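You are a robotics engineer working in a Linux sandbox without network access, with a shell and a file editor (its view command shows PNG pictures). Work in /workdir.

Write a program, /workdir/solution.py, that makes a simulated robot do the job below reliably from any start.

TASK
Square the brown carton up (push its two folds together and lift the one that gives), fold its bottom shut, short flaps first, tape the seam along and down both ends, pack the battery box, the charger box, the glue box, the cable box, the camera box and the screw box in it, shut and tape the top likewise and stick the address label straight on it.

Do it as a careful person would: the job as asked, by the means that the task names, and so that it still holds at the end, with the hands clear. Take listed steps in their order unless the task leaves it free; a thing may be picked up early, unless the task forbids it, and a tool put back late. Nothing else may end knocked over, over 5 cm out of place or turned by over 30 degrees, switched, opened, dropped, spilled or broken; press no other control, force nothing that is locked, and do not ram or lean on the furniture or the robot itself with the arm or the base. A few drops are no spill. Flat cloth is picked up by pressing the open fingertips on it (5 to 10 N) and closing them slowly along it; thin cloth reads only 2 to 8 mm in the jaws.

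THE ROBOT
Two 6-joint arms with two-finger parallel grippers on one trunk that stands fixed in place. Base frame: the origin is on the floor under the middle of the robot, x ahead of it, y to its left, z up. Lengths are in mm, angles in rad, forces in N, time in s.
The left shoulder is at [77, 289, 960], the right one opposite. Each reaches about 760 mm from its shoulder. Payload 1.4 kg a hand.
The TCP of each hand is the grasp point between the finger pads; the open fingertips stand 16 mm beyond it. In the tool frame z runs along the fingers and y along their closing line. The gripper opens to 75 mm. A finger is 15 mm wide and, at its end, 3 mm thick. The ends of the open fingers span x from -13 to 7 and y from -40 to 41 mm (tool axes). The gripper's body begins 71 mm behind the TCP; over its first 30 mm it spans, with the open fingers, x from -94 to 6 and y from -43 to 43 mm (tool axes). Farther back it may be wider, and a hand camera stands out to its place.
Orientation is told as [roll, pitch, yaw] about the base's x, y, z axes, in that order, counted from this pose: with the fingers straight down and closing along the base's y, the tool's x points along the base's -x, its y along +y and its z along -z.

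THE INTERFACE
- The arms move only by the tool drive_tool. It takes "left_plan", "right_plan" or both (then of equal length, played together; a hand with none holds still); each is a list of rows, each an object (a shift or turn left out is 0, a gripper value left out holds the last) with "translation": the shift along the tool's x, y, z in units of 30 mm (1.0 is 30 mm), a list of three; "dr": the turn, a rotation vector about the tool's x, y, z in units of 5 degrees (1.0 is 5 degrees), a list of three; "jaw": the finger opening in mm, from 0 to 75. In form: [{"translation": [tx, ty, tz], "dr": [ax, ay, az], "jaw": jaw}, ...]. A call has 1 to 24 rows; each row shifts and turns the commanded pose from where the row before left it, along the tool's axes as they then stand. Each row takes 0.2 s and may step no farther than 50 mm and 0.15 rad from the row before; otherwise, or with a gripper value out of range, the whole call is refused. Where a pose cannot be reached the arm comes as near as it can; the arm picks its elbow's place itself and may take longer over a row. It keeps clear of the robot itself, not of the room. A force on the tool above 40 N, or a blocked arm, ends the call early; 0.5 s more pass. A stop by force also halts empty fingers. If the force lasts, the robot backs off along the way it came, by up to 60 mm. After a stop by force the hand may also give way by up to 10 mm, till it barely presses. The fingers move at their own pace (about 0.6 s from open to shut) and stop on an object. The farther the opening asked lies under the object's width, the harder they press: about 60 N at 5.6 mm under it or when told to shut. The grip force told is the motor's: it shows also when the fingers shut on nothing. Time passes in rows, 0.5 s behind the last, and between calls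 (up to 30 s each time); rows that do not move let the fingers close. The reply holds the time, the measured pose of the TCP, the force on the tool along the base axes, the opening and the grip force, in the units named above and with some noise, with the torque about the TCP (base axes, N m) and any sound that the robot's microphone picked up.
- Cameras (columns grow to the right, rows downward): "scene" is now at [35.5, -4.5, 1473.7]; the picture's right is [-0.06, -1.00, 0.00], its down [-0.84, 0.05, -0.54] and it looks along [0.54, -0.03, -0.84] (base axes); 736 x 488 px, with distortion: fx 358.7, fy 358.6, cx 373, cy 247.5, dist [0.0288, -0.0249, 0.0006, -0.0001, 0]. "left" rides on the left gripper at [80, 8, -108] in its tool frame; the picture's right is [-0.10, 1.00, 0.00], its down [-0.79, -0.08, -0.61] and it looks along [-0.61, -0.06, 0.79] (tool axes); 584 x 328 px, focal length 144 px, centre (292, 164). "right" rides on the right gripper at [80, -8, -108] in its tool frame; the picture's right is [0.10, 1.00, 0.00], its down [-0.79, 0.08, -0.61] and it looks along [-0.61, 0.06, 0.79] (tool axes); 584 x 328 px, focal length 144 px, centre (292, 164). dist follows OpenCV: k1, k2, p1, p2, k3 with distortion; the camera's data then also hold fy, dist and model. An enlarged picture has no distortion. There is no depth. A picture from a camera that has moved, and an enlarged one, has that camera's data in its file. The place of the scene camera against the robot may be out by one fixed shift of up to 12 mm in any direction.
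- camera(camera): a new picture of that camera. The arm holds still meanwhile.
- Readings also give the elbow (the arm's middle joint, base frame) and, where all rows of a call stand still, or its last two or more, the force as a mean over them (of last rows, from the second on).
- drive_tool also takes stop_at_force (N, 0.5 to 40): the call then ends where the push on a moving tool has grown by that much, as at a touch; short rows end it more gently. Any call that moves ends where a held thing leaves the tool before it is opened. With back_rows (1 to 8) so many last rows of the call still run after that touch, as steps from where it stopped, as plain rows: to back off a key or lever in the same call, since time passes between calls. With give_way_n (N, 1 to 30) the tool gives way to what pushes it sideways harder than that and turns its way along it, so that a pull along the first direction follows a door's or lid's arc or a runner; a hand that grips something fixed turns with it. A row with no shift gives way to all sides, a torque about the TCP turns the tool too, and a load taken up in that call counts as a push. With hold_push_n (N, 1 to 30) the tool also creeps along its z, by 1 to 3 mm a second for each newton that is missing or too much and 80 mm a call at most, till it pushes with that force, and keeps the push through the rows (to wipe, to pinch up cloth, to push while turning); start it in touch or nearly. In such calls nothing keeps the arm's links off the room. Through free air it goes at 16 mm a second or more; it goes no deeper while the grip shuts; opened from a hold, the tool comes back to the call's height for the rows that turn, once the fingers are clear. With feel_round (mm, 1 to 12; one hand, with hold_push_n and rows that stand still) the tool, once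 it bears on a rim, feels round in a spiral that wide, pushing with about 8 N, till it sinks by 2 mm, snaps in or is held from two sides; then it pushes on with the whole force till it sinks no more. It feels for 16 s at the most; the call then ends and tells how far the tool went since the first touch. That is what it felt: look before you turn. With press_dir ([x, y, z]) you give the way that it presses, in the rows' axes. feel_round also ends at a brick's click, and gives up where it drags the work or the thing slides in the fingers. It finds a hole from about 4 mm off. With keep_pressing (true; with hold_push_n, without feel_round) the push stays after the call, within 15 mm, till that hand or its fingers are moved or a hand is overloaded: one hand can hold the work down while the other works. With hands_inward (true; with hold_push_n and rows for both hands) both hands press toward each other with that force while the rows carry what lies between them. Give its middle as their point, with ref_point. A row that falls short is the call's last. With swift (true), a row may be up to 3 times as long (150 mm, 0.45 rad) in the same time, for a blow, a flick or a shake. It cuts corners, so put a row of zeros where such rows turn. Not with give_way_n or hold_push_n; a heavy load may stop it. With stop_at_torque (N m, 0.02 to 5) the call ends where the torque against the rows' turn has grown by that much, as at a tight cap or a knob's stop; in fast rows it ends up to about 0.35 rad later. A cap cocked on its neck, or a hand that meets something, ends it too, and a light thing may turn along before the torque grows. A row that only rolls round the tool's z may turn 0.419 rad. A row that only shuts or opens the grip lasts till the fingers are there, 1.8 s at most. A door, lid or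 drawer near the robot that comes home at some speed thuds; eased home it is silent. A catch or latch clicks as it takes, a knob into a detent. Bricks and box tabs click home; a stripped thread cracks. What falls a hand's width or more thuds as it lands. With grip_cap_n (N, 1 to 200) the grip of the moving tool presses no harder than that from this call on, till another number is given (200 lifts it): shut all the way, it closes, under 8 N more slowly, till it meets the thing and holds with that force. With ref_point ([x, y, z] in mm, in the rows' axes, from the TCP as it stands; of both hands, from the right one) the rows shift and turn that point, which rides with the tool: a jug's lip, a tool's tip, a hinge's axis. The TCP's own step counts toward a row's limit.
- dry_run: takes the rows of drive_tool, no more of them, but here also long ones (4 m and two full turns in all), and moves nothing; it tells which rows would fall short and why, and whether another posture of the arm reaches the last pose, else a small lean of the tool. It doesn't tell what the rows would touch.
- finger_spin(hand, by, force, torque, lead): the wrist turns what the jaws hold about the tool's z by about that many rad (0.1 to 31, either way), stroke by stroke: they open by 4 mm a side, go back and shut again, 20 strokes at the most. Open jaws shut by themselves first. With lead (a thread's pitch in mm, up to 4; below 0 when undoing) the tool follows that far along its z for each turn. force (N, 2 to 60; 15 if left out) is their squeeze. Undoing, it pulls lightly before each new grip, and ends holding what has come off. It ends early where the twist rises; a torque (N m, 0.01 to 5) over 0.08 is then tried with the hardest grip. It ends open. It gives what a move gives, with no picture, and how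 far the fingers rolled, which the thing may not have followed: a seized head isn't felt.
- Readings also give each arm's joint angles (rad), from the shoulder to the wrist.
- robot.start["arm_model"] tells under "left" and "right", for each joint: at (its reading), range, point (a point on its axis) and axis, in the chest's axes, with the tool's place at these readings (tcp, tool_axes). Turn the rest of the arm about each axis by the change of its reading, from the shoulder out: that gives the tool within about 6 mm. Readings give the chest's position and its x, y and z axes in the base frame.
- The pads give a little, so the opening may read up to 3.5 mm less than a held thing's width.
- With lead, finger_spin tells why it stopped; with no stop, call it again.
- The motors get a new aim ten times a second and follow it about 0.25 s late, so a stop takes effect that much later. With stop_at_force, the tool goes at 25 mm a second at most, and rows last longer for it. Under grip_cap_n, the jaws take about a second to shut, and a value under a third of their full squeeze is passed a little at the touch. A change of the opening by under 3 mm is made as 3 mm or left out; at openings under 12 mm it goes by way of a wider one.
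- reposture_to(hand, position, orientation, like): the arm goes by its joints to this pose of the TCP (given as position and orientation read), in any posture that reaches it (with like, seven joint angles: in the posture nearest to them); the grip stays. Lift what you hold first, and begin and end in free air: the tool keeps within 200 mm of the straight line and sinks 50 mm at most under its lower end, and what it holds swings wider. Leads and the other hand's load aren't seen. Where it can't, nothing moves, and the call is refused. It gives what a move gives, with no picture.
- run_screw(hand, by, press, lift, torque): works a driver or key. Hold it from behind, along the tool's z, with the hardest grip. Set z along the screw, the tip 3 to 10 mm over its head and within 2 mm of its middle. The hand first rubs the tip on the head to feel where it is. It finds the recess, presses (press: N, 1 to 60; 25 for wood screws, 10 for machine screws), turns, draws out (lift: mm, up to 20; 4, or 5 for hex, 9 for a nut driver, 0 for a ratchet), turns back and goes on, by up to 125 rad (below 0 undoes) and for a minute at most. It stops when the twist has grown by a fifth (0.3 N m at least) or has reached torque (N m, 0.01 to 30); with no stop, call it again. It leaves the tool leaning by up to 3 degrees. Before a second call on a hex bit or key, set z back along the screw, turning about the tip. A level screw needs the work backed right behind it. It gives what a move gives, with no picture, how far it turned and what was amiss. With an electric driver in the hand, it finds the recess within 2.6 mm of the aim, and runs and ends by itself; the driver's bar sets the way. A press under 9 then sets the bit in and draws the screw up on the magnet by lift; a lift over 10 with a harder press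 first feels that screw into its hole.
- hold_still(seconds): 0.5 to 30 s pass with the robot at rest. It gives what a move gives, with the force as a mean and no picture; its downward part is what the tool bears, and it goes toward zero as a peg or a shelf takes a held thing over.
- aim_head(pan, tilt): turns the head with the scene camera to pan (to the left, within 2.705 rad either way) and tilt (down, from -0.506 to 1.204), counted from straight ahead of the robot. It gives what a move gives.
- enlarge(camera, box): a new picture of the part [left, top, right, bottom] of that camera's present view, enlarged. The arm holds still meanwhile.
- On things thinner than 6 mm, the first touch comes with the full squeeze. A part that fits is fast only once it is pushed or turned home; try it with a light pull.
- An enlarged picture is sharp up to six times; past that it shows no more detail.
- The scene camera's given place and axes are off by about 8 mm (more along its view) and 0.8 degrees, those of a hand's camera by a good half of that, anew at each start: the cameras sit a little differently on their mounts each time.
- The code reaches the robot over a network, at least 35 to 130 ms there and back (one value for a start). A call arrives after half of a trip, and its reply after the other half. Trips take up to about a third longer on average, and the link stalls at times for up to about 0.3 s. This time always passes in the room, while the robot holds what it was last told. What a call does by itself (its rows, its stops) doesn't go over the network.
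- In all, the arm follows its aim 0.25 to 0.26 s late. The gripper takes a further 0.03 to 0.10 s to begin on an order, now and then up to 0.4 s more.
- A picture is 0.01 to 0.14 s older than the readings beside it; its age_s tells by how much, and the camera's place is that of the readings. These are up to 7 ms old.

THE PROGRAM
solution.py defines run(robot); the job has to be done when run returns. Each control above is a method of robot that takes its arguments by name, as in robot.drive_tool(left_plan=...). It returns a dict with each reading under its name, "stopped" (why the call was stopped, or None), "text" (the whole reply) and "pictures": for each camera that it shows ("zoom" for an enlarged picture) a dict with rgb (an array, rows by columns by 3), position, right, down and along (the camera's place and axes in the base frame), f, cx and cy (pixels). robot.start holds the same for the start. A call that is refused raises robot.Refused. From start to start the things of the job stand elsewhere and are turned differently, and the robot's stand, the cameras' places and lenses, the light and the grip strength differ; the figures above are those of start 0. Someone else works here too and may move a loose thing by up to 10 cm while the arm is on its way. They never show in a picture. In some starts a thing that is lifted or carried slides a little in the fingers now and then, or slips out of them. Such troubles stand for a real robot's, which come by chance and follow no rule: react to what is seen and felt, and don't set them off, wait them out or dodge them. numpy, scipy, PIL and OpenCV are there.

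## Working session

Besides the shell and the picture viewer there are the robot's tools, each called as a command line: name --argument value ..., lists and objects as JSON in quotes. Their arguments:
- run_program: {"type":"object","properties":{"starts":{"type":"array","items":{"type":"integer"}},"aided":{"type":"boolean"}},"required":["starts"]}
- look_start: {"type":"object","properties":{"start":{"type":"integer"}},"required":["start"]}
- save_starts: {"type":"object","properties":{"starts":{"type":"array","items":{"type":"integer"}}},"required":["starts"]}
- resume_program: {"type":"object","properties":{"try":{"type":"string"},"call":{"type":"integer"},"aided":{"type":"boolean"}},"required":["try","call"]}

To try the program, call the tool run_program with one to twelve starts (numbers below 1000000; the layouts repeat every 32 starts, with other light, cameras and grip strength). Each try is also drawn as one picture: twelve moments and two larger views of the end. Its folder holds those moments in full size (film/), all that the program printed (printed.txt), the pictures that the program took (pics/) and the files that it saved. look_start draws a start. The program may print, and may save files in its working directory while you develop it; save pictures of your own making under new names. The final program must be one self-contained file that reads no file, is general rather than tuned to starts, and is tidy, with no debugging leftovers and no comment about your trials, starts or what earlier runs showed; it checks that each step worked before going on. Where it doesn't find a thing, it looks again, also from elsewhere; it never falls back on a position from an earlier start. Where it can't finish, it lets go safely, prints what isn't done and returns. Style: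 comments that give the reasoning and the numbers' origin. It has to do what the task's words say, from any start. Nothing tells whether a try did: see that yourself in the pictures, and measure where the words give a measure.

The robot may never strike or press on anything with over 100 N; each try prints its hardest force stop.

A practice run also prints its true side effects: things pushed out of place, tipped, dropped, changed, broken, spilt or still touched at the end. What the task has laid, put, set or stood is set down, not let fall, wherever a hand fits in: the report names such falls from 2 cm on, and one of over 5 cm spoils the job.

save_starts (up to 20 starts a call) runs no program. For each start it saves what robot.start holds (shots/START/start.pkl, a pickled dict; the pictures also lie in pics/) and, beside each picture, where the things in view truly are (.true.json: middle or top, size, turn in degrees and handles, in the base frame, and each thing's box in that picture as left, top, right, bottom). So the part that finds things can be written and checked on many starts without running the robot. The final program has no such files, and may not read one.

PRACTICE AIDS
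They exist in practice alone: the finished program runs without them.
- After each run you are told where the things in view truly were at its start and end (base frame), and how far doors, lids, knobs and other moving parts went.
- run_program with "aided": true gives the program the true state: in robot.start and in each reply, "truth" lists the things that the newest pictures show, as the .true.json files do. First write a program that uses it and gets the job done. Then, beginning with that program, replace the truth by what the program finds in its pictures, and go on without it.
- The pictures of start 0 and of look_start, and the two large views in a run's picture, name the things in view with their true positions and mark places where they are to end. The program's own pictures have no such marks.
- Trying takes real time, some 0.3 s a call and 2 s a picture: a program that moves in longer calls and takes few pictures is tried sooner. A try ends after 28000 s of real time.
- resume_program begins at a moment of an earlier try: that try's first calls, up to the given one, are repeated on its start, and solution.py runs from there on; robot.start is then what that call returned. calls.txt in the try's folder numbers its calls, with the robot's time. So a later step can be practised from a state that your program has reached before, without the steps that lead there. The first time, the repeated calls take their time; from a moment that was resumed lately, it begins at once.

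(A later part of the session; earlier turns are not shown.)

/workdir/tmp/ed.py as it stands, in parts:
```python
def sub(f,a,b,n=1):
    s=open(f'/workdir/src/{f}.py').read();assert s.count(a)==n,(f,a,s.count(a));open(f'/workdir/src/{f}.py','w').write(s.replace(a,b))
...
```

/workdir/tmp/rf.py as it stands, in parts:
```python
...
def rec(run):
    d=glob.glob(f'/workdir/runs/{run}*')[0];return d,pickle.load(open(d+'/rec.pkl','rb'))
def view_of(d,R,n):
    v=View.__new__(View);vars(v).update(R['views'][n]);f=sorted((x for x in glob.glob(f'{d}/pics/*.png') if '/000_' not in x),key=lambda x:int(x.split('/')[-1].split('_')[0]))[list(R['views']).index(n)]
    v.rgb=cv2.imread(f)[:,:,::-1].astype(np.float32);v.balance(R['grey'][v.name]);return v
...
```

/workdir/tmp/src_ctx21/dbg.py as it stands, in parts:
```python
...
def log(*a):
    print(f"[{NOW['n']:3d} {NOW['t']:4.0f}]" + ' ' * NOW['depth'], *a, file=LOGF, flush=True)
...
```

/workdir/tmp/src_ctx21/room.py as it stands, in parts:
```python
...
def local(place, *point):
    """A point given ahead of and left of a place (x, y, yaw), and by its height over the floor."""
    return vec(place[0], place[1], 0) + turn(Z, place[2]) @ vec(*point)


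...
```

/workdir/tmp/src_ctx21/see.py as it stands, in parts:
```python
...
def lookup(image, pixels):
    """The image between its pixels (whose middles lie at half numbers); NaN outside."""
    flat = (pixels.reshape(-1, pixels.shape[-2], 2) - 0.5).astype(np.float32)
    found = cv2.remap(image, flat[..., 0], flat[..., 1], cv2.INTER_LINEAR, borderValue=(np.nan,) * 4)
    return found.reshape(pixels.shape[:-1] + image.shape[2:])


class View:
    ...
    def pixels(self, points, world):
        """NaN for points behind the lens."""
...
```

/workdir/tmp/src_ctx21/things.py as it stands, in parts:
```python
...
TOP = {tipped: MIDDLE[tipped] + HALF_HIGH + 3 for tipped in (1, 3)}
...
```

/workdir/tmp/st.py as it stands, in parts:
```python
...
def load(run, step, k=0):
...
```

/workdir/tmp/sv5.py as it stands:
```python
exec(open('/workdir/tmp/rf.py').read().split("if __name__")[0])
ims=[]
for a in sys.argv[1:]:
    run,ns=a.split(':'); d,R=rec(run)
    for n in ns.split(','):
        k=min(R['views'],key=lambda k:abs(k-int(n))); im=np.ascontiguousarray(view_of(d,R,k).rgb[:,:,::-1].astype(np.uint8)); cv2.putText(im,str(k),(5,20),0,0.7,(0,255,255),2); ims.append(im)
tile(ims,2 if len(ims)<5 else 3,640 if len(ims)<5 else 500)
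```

```bash
cd /workdir && python3 -W ignore tmp/sv5.py 121_start1043:638,640 123_start1053:313,315; grep -n 'EXC' runs/123_start1053/log.txt | cut -c1-60
```

```text
398:[315  616]  EXC tape Failed('the tape does not run along
```

View /workdir/tmp/t.png

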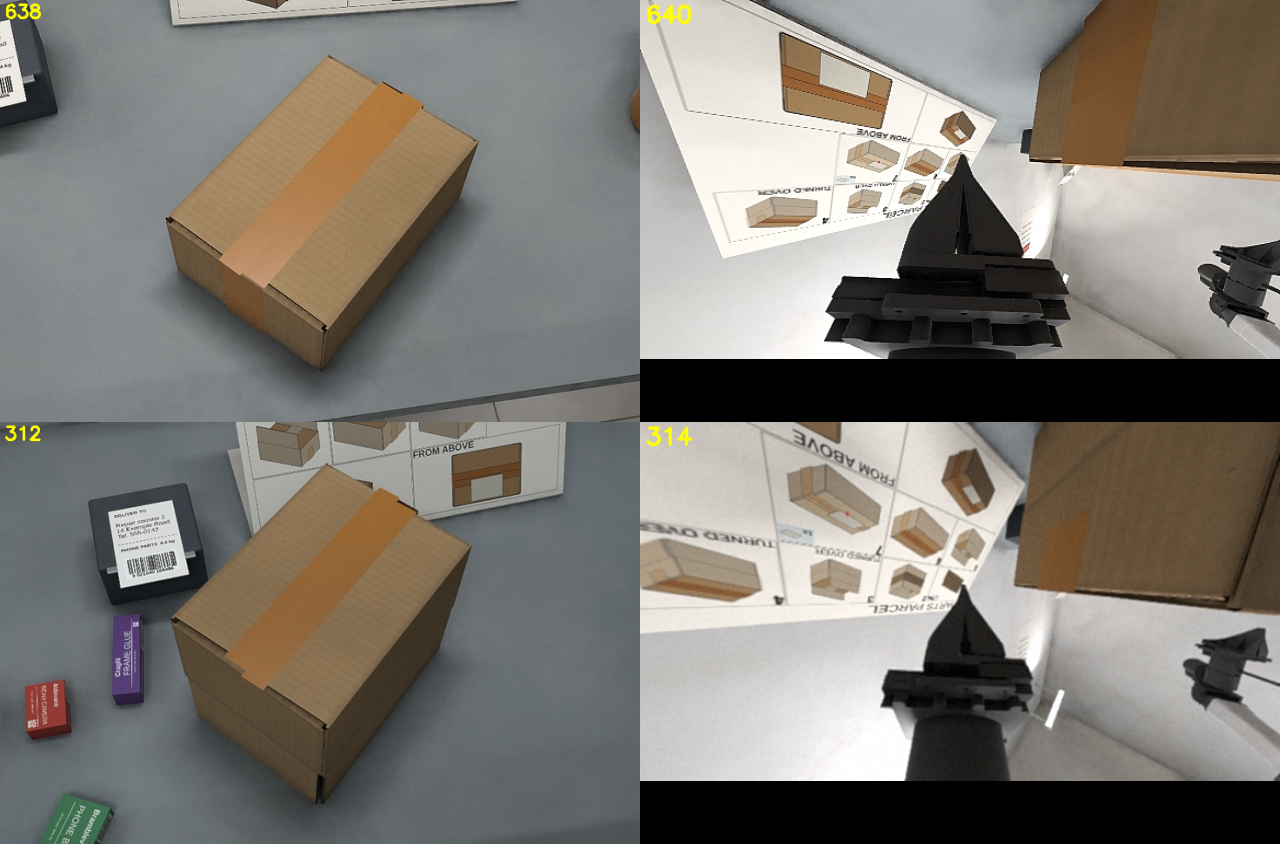

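```bash
cd /workdir && cat > tmp/tapestat.py <<'E'
exec(open('/workdir/tmp/rf.py').read().split("if __name__")[0])
np.set_printoptions(precision=2)
def vals(view,w,stations):
    place=w['carton']
    def colour(*asides):
        points=np.array([[local(place,a,*s) for a in asides] for s in stations]); return lookup(np.log(view.rgb+1),view.pixels(points,w)).mean(1)
    r,g,b=(colour(-11,-7,7,11)-colour(-60,-45,45,60)).T; return r-g,r,r-b
for d in sorted(glob.glob('/workdir/runs/12[13]_*')):
    R=pickle.load(open(d+'/rec.pkl','rb')); V=R['views']; ns=list(V); L=open(d+'/log.txt').read()
    fitted={k for f in R['fits'] for k in f[2]}
    for i,n in enumerate(ns):
        if V[n]['name']=='right' and n not in fitted and n>100:
            w=[f for f in R['fits'] if f[0]<n and f[3]==['carton']][-1]; w=max((f for f in R['fits'] if f[0]==w[0] and f[3]==['carton']),key=lambda f:f[6])[7]
            top=TOP[int(w['carton'][-1])]; h=view_of(d,R,ns[i-1]); v=view_of(d,R,n)
            a=vals(h,w,[(x,top) for x in range(-100,101,25)]); b=vals(h,w,[(123.6,top-x) for x in (18,32)]); c=vals(v,w,[(-123.6,top-x) for x in (18,32)])
            k=np.argmin(np.maximum(a[0]-0.04,a[1]-0.12)); m=min(max(a[0][k]-0.04,a[1][k]-0.12),b[0].min()-0.04,c[0].min()-0.04)
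            if m<0.035: print(d[-4:],n,'top',k,'%.3f %.3f %.3f'%(a[0][k],a[1][k],a[2][k]),'near',b[0],b[2],'far',c[0],c[2])
E
python3 -W ignore tmp/tapestat.py
```

```text
1053 314 top 8 0.147 0.089 0.341 near [-0.01 -0.  ] [-0.   -0.01] far [0.17 0.16] [0.39 0.41]
1058 672 top 7 0.070 0.144 0.078 near [0.13 0.12] [0.25 0.23] far [0.16 0.17] [0.39 0.4 ]
```

```bash
cd /workdir && awk -F'[][ ]+' '$2>=636 && $2<=641' runs/121_start1043/log.txt | cut -c1-150; sed -i 's/if m<0.035:/if not m>0.035 or d[-4:]=="1043":/' tmp/tapestat.py; python3 -W ignore tmp/tapestat.py; sed -n 38,58p src/job.py
```

```text
[636 1119]  m14 r:[ 151 -540  981] lag[ 0 -2  3] P[0 0 0] w0 
[637 1119]  FIT carton 0.89 [637] [ 423.8 -104.9   43.6   89.1   90.    90.    90.    90.    90.    86.8   90.    85.1    3. ] | true 
[637 1119]  FIT carton 0.74 [637] [ 423.5 -105.    43.6   89.2   90.    90.    90.    90.    90.    55.3   90.    60.6    3. ] | true 
[637 1119]  FIT carton 0.75 [637] [ 423.4 -105.1   43.6   89.2   90.    90.    90.    90.    90.    55.5   90.    25.5    3. ] | true 
[637 1119]  FIT carton 0.56 [637] [ 424.2 -104.8   43.5   89.2   90.    90.    90.    90.    90.    52.3   90.     0.     3. ] | true 
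[637 1119]  FIT carton 0.70 [637] [ 423.6 -105.    43.7   89.1   90.    90.    90.    90.    90.    25.9   90.    60.4    3. ] | true 
[637 1119]  FIT carton 0.70 [637] [ 423.5 -105.1   43.7   89.1   90.    90.    90.    90.    90.    25.9   90.    25.5    3. ] | true 
[637 1119]  FIT carton 0.54 [637] [ 424.1 -104.8   43.6   89.1   90.    90.    90.    90.    90.    25.7   90.     0.     3. ] | true 
[637 1119]  FIT carton 0.71 [637] [ 423.5 -105.    43.6   89.1   90.    90.    90.    90.    90.    -0.4   90.    60.2    3. ] | true 
[637 1119]  FIT carton 0.72 [637] [ 423.5 -105.1   43.7   89.1   90.    90.    90.    90.    90.    -0.4   90.    25.5    3. ] | true 
[637 1119]  FIT carton 0.55 [637] [ 424.1 -104.8   43.5   89.2   90.    90.    90.    90.    90.    -0.2   90.     0.     3. ] | true 
[639 1124]  m18 r:[ 591 -233  844] lag[ 0 -3  3] P[0 0 0] w0 
[641 1129]  m19 r:[ 150 -540  979] lag[ 1 -2  5] P[0 0 0] w0 
[641 1129]  EXC tape Failed('the tape does not run along the seam and down both ends')
[641 1129] > back_off
1043 305 top 8 0.102 0.131 0.156 near [0.14 0.15] [0.29 0.28] far [0.16 0.17] [0.39 0.42]
1043 640 top 8 0.091 0.137 0.108 near [0.15 0.15] [0.29 0.3 ] far [0.16  nan] [0.34  nan]
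1043 715 top 8 0.084 0.144 0.095 near [0.15 0.14] [0.3  0.29] far [0.15 0.15] [0.33 0.33]
1053 314 top 8 0.147 0.089 0.341 near [-0.01 -0.  ] [-0.   -0.01] far [0.17 0.16] [0.39 0.41]
1058 672 top 7 0.070 0.144 0.078 near [0.13 0.12] [0.25 0.23] far [0.16 0.17] [0.39 0.4 ]
    def long_flaps(self):
        """The angles of the near long flap, which is the left hand's, and of the far one."""
        angles = self.carton[self.flaps(short=False)]
        return angles[::-1] if self.tipped == 1 else angles

    def check_carton(self, *others):
        """Look at the carton with the arms out of the way; one that holds the gun is aside already."""
        self.scene.rest(*(hand for hand in HANDS if hand == "left" or hand not in self.held))
        if not others and self.tipped in TOP and self.shut(short=True) and not self.shut(short=False):
            others = [self.supposing(self.flaps(short=False), angles) for angles in itertools.product((53, 25, 0), repeat=2)]
        self.scene.see_carton(*others)

    def confirm_carton(self):
        """Someone may have moved it while the hands were on their way."""
        before = self.carton
        if not self.scene.locate("carton", [self.scene.look_closer("carton")], (8, 8, 3), play=15) or distance(before, self.carton) > 12:
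            raise Failed("the carton is not where it was")
        self.world["carton"] = before

    # ---- taking and putting
```

```bash
cd /workdir && cat mk.sh && wc -l src/*.py && grep -n "def sees_tape" -A48 src/scene.py
```

```text
#!/bin/bash
# mk.sh [extra files]: build solution.py from src (+ dev extras)
cd /workdir; ./build.sh src/core.py src/bot.py src/things.py src/see.py src/find.py src/room.py src/poses.py src/scene.py src/plan.py src/job.py "$@"
   245 src/bot.py
   152 src/core.py
   110 src/dbg.py
   119 src/dev.py
    85 src/find.py
   895 src/job.py
   244 src/plan.py
   217 src/poses.py
    97 src/room.py
   307 src/scene.py
   215 src/see.py
   108 src/things.py
  2794 total
290:    def sees_tape(self, top):
291-        """Whether the card is redder in the middle than beside it, all along the seam and down both end walls. The
292-        tape's ratio of red to green is 8 to 23 % above the card's, except where it glints: there it is brighter."""
293-        place, from_head = self.world["carton"], self.look_closer("carton")
294-        self.go("right", peering_pose(place, top))
295-        from_hand = self.look("right")
296-        self.rest("right")
297-
298-        def colour(view, stations, *asides):
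299-            points = np.array([[local(place, aside, *station) for aside in asides] for station in stations])
300-            return lookup(np.log(view.rgb + 1), view.pixels(points, self.world)).mean(1)
301-
302-        def taped(view, stations, glint=math.inf):
303-            red, green, _ = (colour(view, stations, -11, -7, 7, 11) - colour(view, stations, -60, -45, 45, 60)).T
304-            return np.all((red - green > 0.04) | (red > glint))
305-
306-        near, far = ([(end * (HALF_LONG + CARD), top - down) for down in (18, 32)] for end in (1, -1))
307-        return taped(from_head, [(along, top) for along in range(-100, 101, 25)], 0.12) and taped(from_head, near) and taped(from_hand, far)
```

```bash
cd /workdir && cat tmp/ed.py && cat rs.sh && grep -n "    def \|^def \|^class " src/job.py
```

```text
def sub(f,a,b,n=1):
    s=open(f'/workdir/src/{f}.py').read();assert s.count(a)==n,(f,a,s.count(a));open(f'/workdir/src/{f}.py','w').write(s.replace(a,b))
def between(f,a,b,new):
    s=open(f'/workdir/src/{f}.py').read();i=s.index(a);j=s.index(b,i+1);open(f'/workdir/src/{f}.py','w').write(s[:i]+new+s[j:])
#!/bin/bash
# rs.sh "RUN RUN.." "step name" [files]: build for resume_program at the start of that step of these runs (prints the call numbers)
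cd /workdir; t=$1; s=$2; shift; shift
python3 - "$t" "$s" <<'P'
import pickle,base64,sys,glob
out=[]
for r in sys.argv[1].split():
  for d in sorted(glob.glob(f'/workdir/runs/{r}*')):
    found=[x for x in pickle.load(open(d+'/rec.pkl','rb'))['states'] if x[1]==sys.argv[2]]
    if not found: continue
    n,name,st=found[0]
    t=[float(l[1:l.index(']')].split()[1]) for l in open(d+'/log.txt') if '===== '+name in l][0]
    out.append((t,name,base64.b64encode(st)));print(d,'call',n,'t',t)
open('/workdir/tmp/old.py','w').write(f'OLDS={out!r}\n')
P
./mk.sh src/dbg.py tmp/old.py "$@"
5:class Job:
6:    def __init__(self, robot):
13:    def carton(self):
17:    def tipped(self):
20:    def supposing(self, entries, values):
26:    def expect(self, entries, values):
30:    def flaps(self, short):
34:    def shut(self, short):
38:    def long_flaps(self):
43:    def check_carton(self, *others):
50:    def confirm_carton(self):
59:    def holds(self, hand):
66:    def forget(self, hand):
71:    def note_grip(self, hand, name, grasp):
79:    def best_grasp(self, name, grasps):
83:    def still_there(self, hand, name):
91:    def take(self, name, grasp):
119:    def let_go(self, hand, opening):
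125:    def put(self, hand, place):
148:    def refind(self, name):
154:    def draw_near(self, name, end, lean):
169:    def park(self, name, may_wait=False):
192:    def fetch(self, name):
207:    def look_round(self):
212:    def make_room(self):
222:    def keep_room(self):
232:    def see_lying(self):
241:    def slide_flat(self, end):
246:        def poses(hand, option):
252:        def rating(hand, option):
255:        def above(hand, angle, height):
276:    def lay_ready(self):
295:    def hold_ledge(self):
318:    def raise_wall(self, place, angles, table, force=1.5):
322:    def square_once(self):
361:    def square_up(self):
377:    def carry(self, way_from):
385:        def go(stop, off=0.0, squeeze=0.0, effort=lambda hand: 0, lead=both(lambda hand: 0), **options):
389:        def share(last, stop, hand):
426:    def move_to(self, place):
435:    def tip_till(self, tipped):
454:    def fold(self, pose_of, normal_of, stages, force, most):
479:    def fold_short_flaps(self):
486:        def pose_of(hand, angle, off=3.0):
489:        def normal_of(hand, angle):
503:    def long_flap_normal(self, hand, angle):
506:    def break_crease(self, stiff):
509:        def pose_of(hand, angle, off=3.0):
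517:    def crease_long_flaps(self):
522:        def pose_of(hand, angle, off=3.0):
538:    def fold_flaps(self):
551:    def see_gun_in_hand(self):
562:    def shut_long_flaps(self, place, top):
578:    def lay_tape(self):
585:        def roll(along, height, pitch, push=(0, 0), step=7):
644:    def lay_gun_down(self):
652:    def tape(self):
678:    def over_carton(self):
683:    def in_carton(self, pose):
694:    def pack(self, name):
724:    def centre_in_carton(self, name, grasp):
747:    def take_label(self):
758:        def pose(along, up):
761:        def on_feeder():
783:    def stick_label(self):
795:        def dab(along, across, then=lambda: None):
801:        def slip_off():
818:    def return_gun(self):
838:    def free_hands(self):
844:    def steps(self):
845:        def closing(end):
853:    def back_off(self):
873:    def attempt(self, name, step):
888:def run(robot):
```

```bash
cd /workdir && grep -n "def lookup" -A12 src/see.py; grep -n "def peering_pose" -A10 src/poses.py; grep -n "def pixels" -A16 src/see.py; sed -n 652,677p src/job.py
```

```text
27:def lookup(image, pixels):
28-    """The image between its pixels (whose middles lie at half numbers); NaN outside."""
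29-    flat = (pixels.reshape(-1, pixels.shape[-2], 2) - 0.5).astype(np.float32)
30-    found = cv2.remap(image, flat[..., 0], flat[..., 1], cv2.INTER_LINEAR, borderValue=(np.nan,) * 4)
31-    return found.reshape(pixels.shape[:-1] + image.shape[2:])
32-
33-
34-class View:
35-    """One picture, and where things fall in it. world holds the states of things and the errors."""
36-
37-    def __init__(self, picture, camera, reading):
38-        self.name, self.rgb = camera, picture["rgb"].astype(np.float32)
39-        self.pose = np.array(picture["position"]), np.column_stack([picture[k] for k in ("right", "down", "along")])
56:def peering_pose(place, top):
57-    """The right hand beside the far right end wall, which the scene camera cannot see."""
58-    return tip_at(local(place, 30, -210, top), leaning(place[2], 60, 0))
59-
60-
61-def taping_pose(place, held, along, height, pitch, aside=0.0):
62-    """The right hand level, across the seam, with the gun's head down and pitched toward the way it goes. The
63-    place given is the roller's; held is the gun's pose in the tool frame."""
64-    gun = tip_at(local(place, aside, along, height), leaning(place[2], 90, 0, pitch) @ TAPE_GRIP[1].T, ROLLER)
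65-    return compose(gun, inverse(held))
66-
63:    def pixels(self, points, world):
64-        """NaN for points behind the lens."""
65-        p, axes = self.camera(world)
66-        seen = (points - p) @ axes
67-        flat = seen[..., :2] / np.where(seen[..., 2:] > 15, seen[..., 2:], np.nan)
68-        k1, k2, p1, p2, k3 = self.dist
69-        r2 = np.minimum((flat ** 2).sum(-1, keepdims=True), 2.0)
70-        skew = 2 * (flat @ vec(p2, p1))[..., None] * flat + r2 * vec(p2, p1)
71-        return (flat * (1 + r2 * (k1 + r2 * (k2 + r2 * k3))) + skew) * self.focal + self.centre
72-
73-    def table_grey(self, world):
74-        """The commonest colour among the nearly neutral ones where the table must be. The lower half of a hand's
75-        picture is left out: it shows the black gripper."""
76-        spots = np.array([[(x, y, TABLE) for x in range(360, 700, 8)] for y in range(-560, 320, 8)])
77-        rgb = self.rgb[:int(self.centre[1])] if self.name in HANDS else self.rgb
78-        colours = lookup(rgb, np.nan_to_num(self.pixels(spots, world), nan=-9)).reshape(-1, 3)
79-        colours = colours[np.ptp(colours, axis=1) < 0.25 * colours.mean(1)]
    def tape(self):
        self.check_carton()
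        if not self.tape_laid:
            if distance(self.carton, self.plan.taping) > 14:
                self.lay_gun_down()
                self.move_to(self.plan.taping)
            if self.long_flaps().min() < 35:
                self.lay_gun_down()
                self.fold_flaps()
                self.move_to(self.plan.taping)
            if not self.holds("right"):
                self.world["slip"] = np.zeros(6)
                self.fetch("gun")
                self.check_carton()
            self.lay_tape()
            self.tape_laid = True
        self.scene.rest("left")
        self.lay_gun_down()
        self.check_carton()
        taped, self.tape_laid = self.scene.sees_tape(TOP[self.tipped]), False
        if not taped:
            raise Failed("the tape does not run along the seam and down both ends")
        self.expect(self.flaps(short=False), 90)

    # ---- packing
```

```bash
cd /workdir && cat tmp/tapestat.py | head -40; cat src/dbg.py | sed -n 1,110p
```

```text
exec(open('/workdir/tmp/rf.py').read().split("if __name__")[0])
np.set_printoptions(precision=2)
def vals(view,w,stations):
    place=w['carton']
    def colour(*asides):
        points=np.array([[local(place,a,*s) for a in asides] for s in stations]); return lookup(np.log(view.rgb+1),view.pixels(points,w)).mean(1)
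    r,g,b=(colour(-11,-7,7,11)-colour(-60,-45,45,60)).T; return r-g,r,r-b
for d in sorted(glob.glob('/workdir/runs/12[13]_*')):
    R=pickle.load(open(d+'/rec.pkl','rb')); V=R['views']; ns=list(V); L=open(d+'/log.txt').read()
    fitted={k for f in R['fits'] for k in f[2]}
    for i,n in enumerate(ns):
        if V[n]['name']=='right' and n not in fitted and n>100:
            w=[f for f in R['fits'] if f[0]<n and f[3]==['carton']][-1]; w=max((f for f in R['fits'] if f[0]==w[0] and f[3]==['carton']),key=lambda f:f[6])[7]
            top=TOP[int(w['carton'][-1])]; h=view_of(d,R,ns[i-1]); v=view_of(d,R,n)
            a=vals(h,w,[(x,top) for x in range(-100,101,25)]); b=vals(h,w,[(123.6,top-x) for x in (18,32)]); c=vals(v,w,[(-123.6,top-x) for x in (18,32)])
            k=np.argmin(np.maximum(a[0]-0.04,a[1]-0.12)); m=min(max(a[0][k]-0.04,a[1][k]-0.12),b[0].min()-0.04,c[0].min()-0.04)
            if not m>0.035 or d[-4:]=="1043": print(d[-4:],n,'top',k,'%.3f %.3f %.3f'%(a[0][k],a[1][k],a[2][k]),'near',b[0],b[2],'far',c[0],c[2])


# ======== development logging (never part of the final file)
import copy, pickle, time, traceback
np.set_printoptions(precision=1, suppress=True, linewidth=250)
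LOGF = open('log.txt', 'w'); REC = {'views': {}, 'fits': [], 'states': []}; TRUTH = {}; NOW = {'n': 0, 't': 0, 'depth': 0}
def log(*a):
    print(f"[{NOW['n']:3d} {NOW['t']:4.0f}]" + ' ' * NOW['depth'], *a, file=LOGF, flush=True)
class Spy:
    def __init__(s, robot): s._r = robot; s.start = robot.start; s.Refused = robot.Refused
    def __getattr__(s, name):
        f = getattr(s._r, name)
        def g(**k):
            r = f(**k); NOW['n'] += 1; NOW['t'] = r.get('t', NOW['t'])
            for t in r.get('truth', []): TRUTH[t['name'].replace('brown carton ', '')] = dict(t, n=NOW['n'])
            return r
        return g
def true_of(name):
    if name == 'carton':
        s = ''
        if 'inside' in TRUTH: s += f"inside {TRUTH['inside'].get('top')} {TRUTH['inside'].get('yaw')} "
        for k, t in TRUTH.items():
            if 'now' in t and t['n'] == NOW['n'] and k != 'back wall': s += ''.join(w[0] for w in k.replace(' flap', '').split()) + f"={t['now']:.0f} "
        return s
    t = TRUTH.get({'gun': 'red tape gun', 'slip': 'red tape gun', 'label': 'address label'}.get(name, name + ' box'))
    return t and f"{t.get('centre')} {t.get('yaw')} tilt {t.get('tilt')} @{t['n']}"
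_look = Scene.look
def look(self, camera, box=None):
    v = _look(self, camera, box); v.n = NOW['n']
    REC['views'][v.n] = {k: x for k, x in vars(v).items() if k not in ('rgb', 'light', 'tint', 'matches')}; REC['grey'] = self.grey
    return v
Scene.look = look
_fit = fit
def fit(world, views, names, free, plays):
    before = copy.deepcopy(world); t0 = time.process_time(); share = _fit(world, views, names, free, plays)
    REC['fits'].append((NOW['n'], before, [v.n for v in views], names, free, plays, share, copy.deepcopy(world)))
    if names == ['carton'] and share < 0.8 and len(plays) > 3: pass
    elif len(names) == 1: log(f'FIT {names[0]} {share:.2f}', [v.n for v in views], world[names[0]], '| true', true_of(names[0]))
    else: log(f'FIT {share:.2f} cpu {time.process_time() - t0:.1f}', {k: world[k] for k in free if k in ERRORS})
    return share
WATCH = []
def true_roller(arms):
    g = TRUTH['red tape gun']; p, R = arms.pose('right'); c = np.array(g['centre']); d = unit(c - g['handles'][0]); z = -R[:, 2]; z = unit(z - d * (z @ d))
    gx = from_rotvec(-z * math.atan2(18, 93.5)) @ d
    return c + 141.5 * gx - 50.5 * np.cross(z, gx), gx
def watch_carton(arms): return '| ' + true_of('carton')
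def watch_roller(arms):
    t = TRUTH['inside']; K = turn(Z, wrap(t['yaw'], 180) + 90); p, gx = true_roller(arms); g = K.T @ gx
    return f"| roller {np.round(K.T @ (p - t['top'])).astype(int)} g{math.degrees(math.atan2(g[1], -g[2])):.0f} skew{math.degrees(g[0]):.0f} in {t['top']} {t['yaw']}"
def force_of(arms, h):
    a = arms.arm[h]; q = read_joints(arms.reply, h); c = joints_for(h, *a.sent)
    if c is None: return np.zeros(3)
    w = 1 / (stiction(q) * STIFFNESS); tau = (c - q - a.bend(q, 0 * Z)) * STIFFNESS
    return np.linalg.lstsq(a.lever(q, a.point) * w[:, None], tau * w, rcond=None)[0]
def lead_of(arms, h, sent):
    q = joints_for(h, *sent); d = apart(sent, read_pose(arms.reply, h))[0]
    j = 0 if q is None else np.abs(q - read_joints(arms.reply, h)).max()
    return f' LEAD{d:.0f}/{j:.2f}' if (d > 78 or j > 0.19) and np.any(arms.arm[h].push) else ''
_send = Arms.send
def send(self, commands, jaw, options):
    try: _send(self, commands, jaw, options)
    finally:
        r = self.reply
        log(f'm{len(commands) - 1}', *(f"{h[0]}:{np.round(self.spot(h)).astype(int)} lag{np.round(self.lag(h)).astype(int)} P{np.round(self.arm[h].push).astype(int)} w{self.width(h):.0f}{lead_of(self, h, commands[-1][h])}" for h in commands[0]),
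            r['stopped'] or '', *(v for k, v in r.items() if 'sound' in k or 'heard' in k or 'reach' in k), *(w(self) for w in WATCH))
Arms.send = send
def traced(name, f):
    def g(self, *a, **k):
        log('>', name, *(x for x in a if isinstance(x, (str, int)) or (isinstance(x, np.ndarray) and x.size < 5))); NOW['depth'] += 1
        try: return f(self, *a, **k)
        except Exception as e:
            log('EXC', name, repr(e)); raise
        finally: NOW['depth'] -= 1
    return g
for _n in ('look_round make_room take put park keep_room slide_flat hold_ledge square_once carry draw_near fold_short_flaps crease_long_flaps see_gun_in_hand shut_long_flaps lay_tape tape pack '
           'centre_in_carton take_label stick_label return_gun back_off').split():
    if hasattr(Job, _n): setattr(Job, _n, traced(_n, getattr(Job, _n)))
STOP_AFTER = None
_attempt = Job.attempt
def attempt(self, name, step):
    log('=====', name)
    REC['states'].append((NOW['n'], name, pickle.dumps((self.world, {h: vars(a) for h, a in self.arms.arm.items()}, self.scene.on_table, self.scene.feeder, self.scene.grey,
                                                        self.held, self.packed, self.gun_home, self.plan and {k: v for k, v in vars(self.plan).items() if k != 'scene'}))))
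    try: ok = _attempt(self, name, step)
    except Exception:
        log(traceback.format_exc()); print(traceback.format_exc()[-700:]); ok = False
    if name == 'look round' and ok:
        REC['world'] = copy.deepcopy(self.world); p = self.plan
        log('PLAN', p.tipping, p.taping, p.packing, p.squaring, 'table', self.world['table'].ravel(), 'board', self.world['board'])
        for k in ('carton', 'gun', 'label', *BOXES): log(k, self.world[k][:3], true_of(k))
    pickle.dump(REC, open('rec.pkl', 'wb'))
    return ok and name != STOP_AFTER
Job.attempt = attempt
OLDS = None
_steps = Job.steps
def steps(self):
    s = _steps(self)
    if not OLDS: return s
    OLD = min(OLDS, key=lambda o: abs(o[0] - self.robot.start['t']))
    import base64
    world, arm, self.scene.on_table, self.scene.feeder, self.scene.grey, self.held, self.packed, self.gun_home, plan = pickle.loads(base64.b64decode(OLD[2]))
    self.world.update(world); self.plan = Plan.__new__(Plan); vars(self.plan).update(plan, scene=self.scene)
    for h in HANDS:
        vars(self.arms.arm[h]).update(arm[h]); log(h, 'off', apart(self.arms.pose(h), self.arms.goal(h)))
    self.scene.aim(*HEAD[0])
    return s[[name for name, _ in s].index(OLD[1]):]
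Job.steps = steps
_run = run
def run(robot):
    _run(Spy(robot))
```

```bash
cd /workdir && cat > tmp/peer.py <<'E'
exec(open('/workdir/tmp/rf.py').read().split("if __name__")[0])
np.set_printoptions(precision=0)
rows=[]
for d in sorted(glob.glob('/workdir/runs/12[13]_*')):
    R=pickle.load(open(d+'/rec.pkl','rb')); V=R['views']; ns=list(V)
    fitted={k for f in R['fits'] for k in f[2]}
    for i,n in enumerate(ns):
        if V[n]['name']=='right' and n not in fitted and n>100:
            w=[f for f in R['fits'] if f[0]<n and f[3]==['carton']][-1]; w=max((f for f in R['fits'] if f[0]==w[0] and f[3]==['carton']),key=lambda f:f[6])[7]
            top=TOP[int(w['carton'][-1])]; v=view_of(d,R,n)
            p=v.pixels(np.array([local(w['carton'],a,-123.6,top-32) for a in (-60,0,60)]),w)
            rows.append(p.ravel()); last=(d,n)
rows=np.array(rows);print(rows.min(0),rows.max(0),np.median(rows,0),last)
E
python3 -W ignore tmp/peer.py
```

```text
[462.  77. 381. 114. 351. 124.] [594. 128. 416. 135. 368. 138.] [494. 109. 393. 126. 358. 131.] ('/workdir/runs/123_start1059', 738)
```

```bash
cd /workdir && python3 - <<'E'
exec(open('tmp/ed.py').read())
sub('scene',"return lookup(np.log(view.rgb + 1), view.pixels(points, self.world)).mean(1)","return np.nanmean(lookup(np.log(view.rgb + 1), view.pixels(points, self.world)), axis=1)")
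E
./mk.sh src/dbg.py && wc -l solution.py
```

```text
2675 solution.py
```

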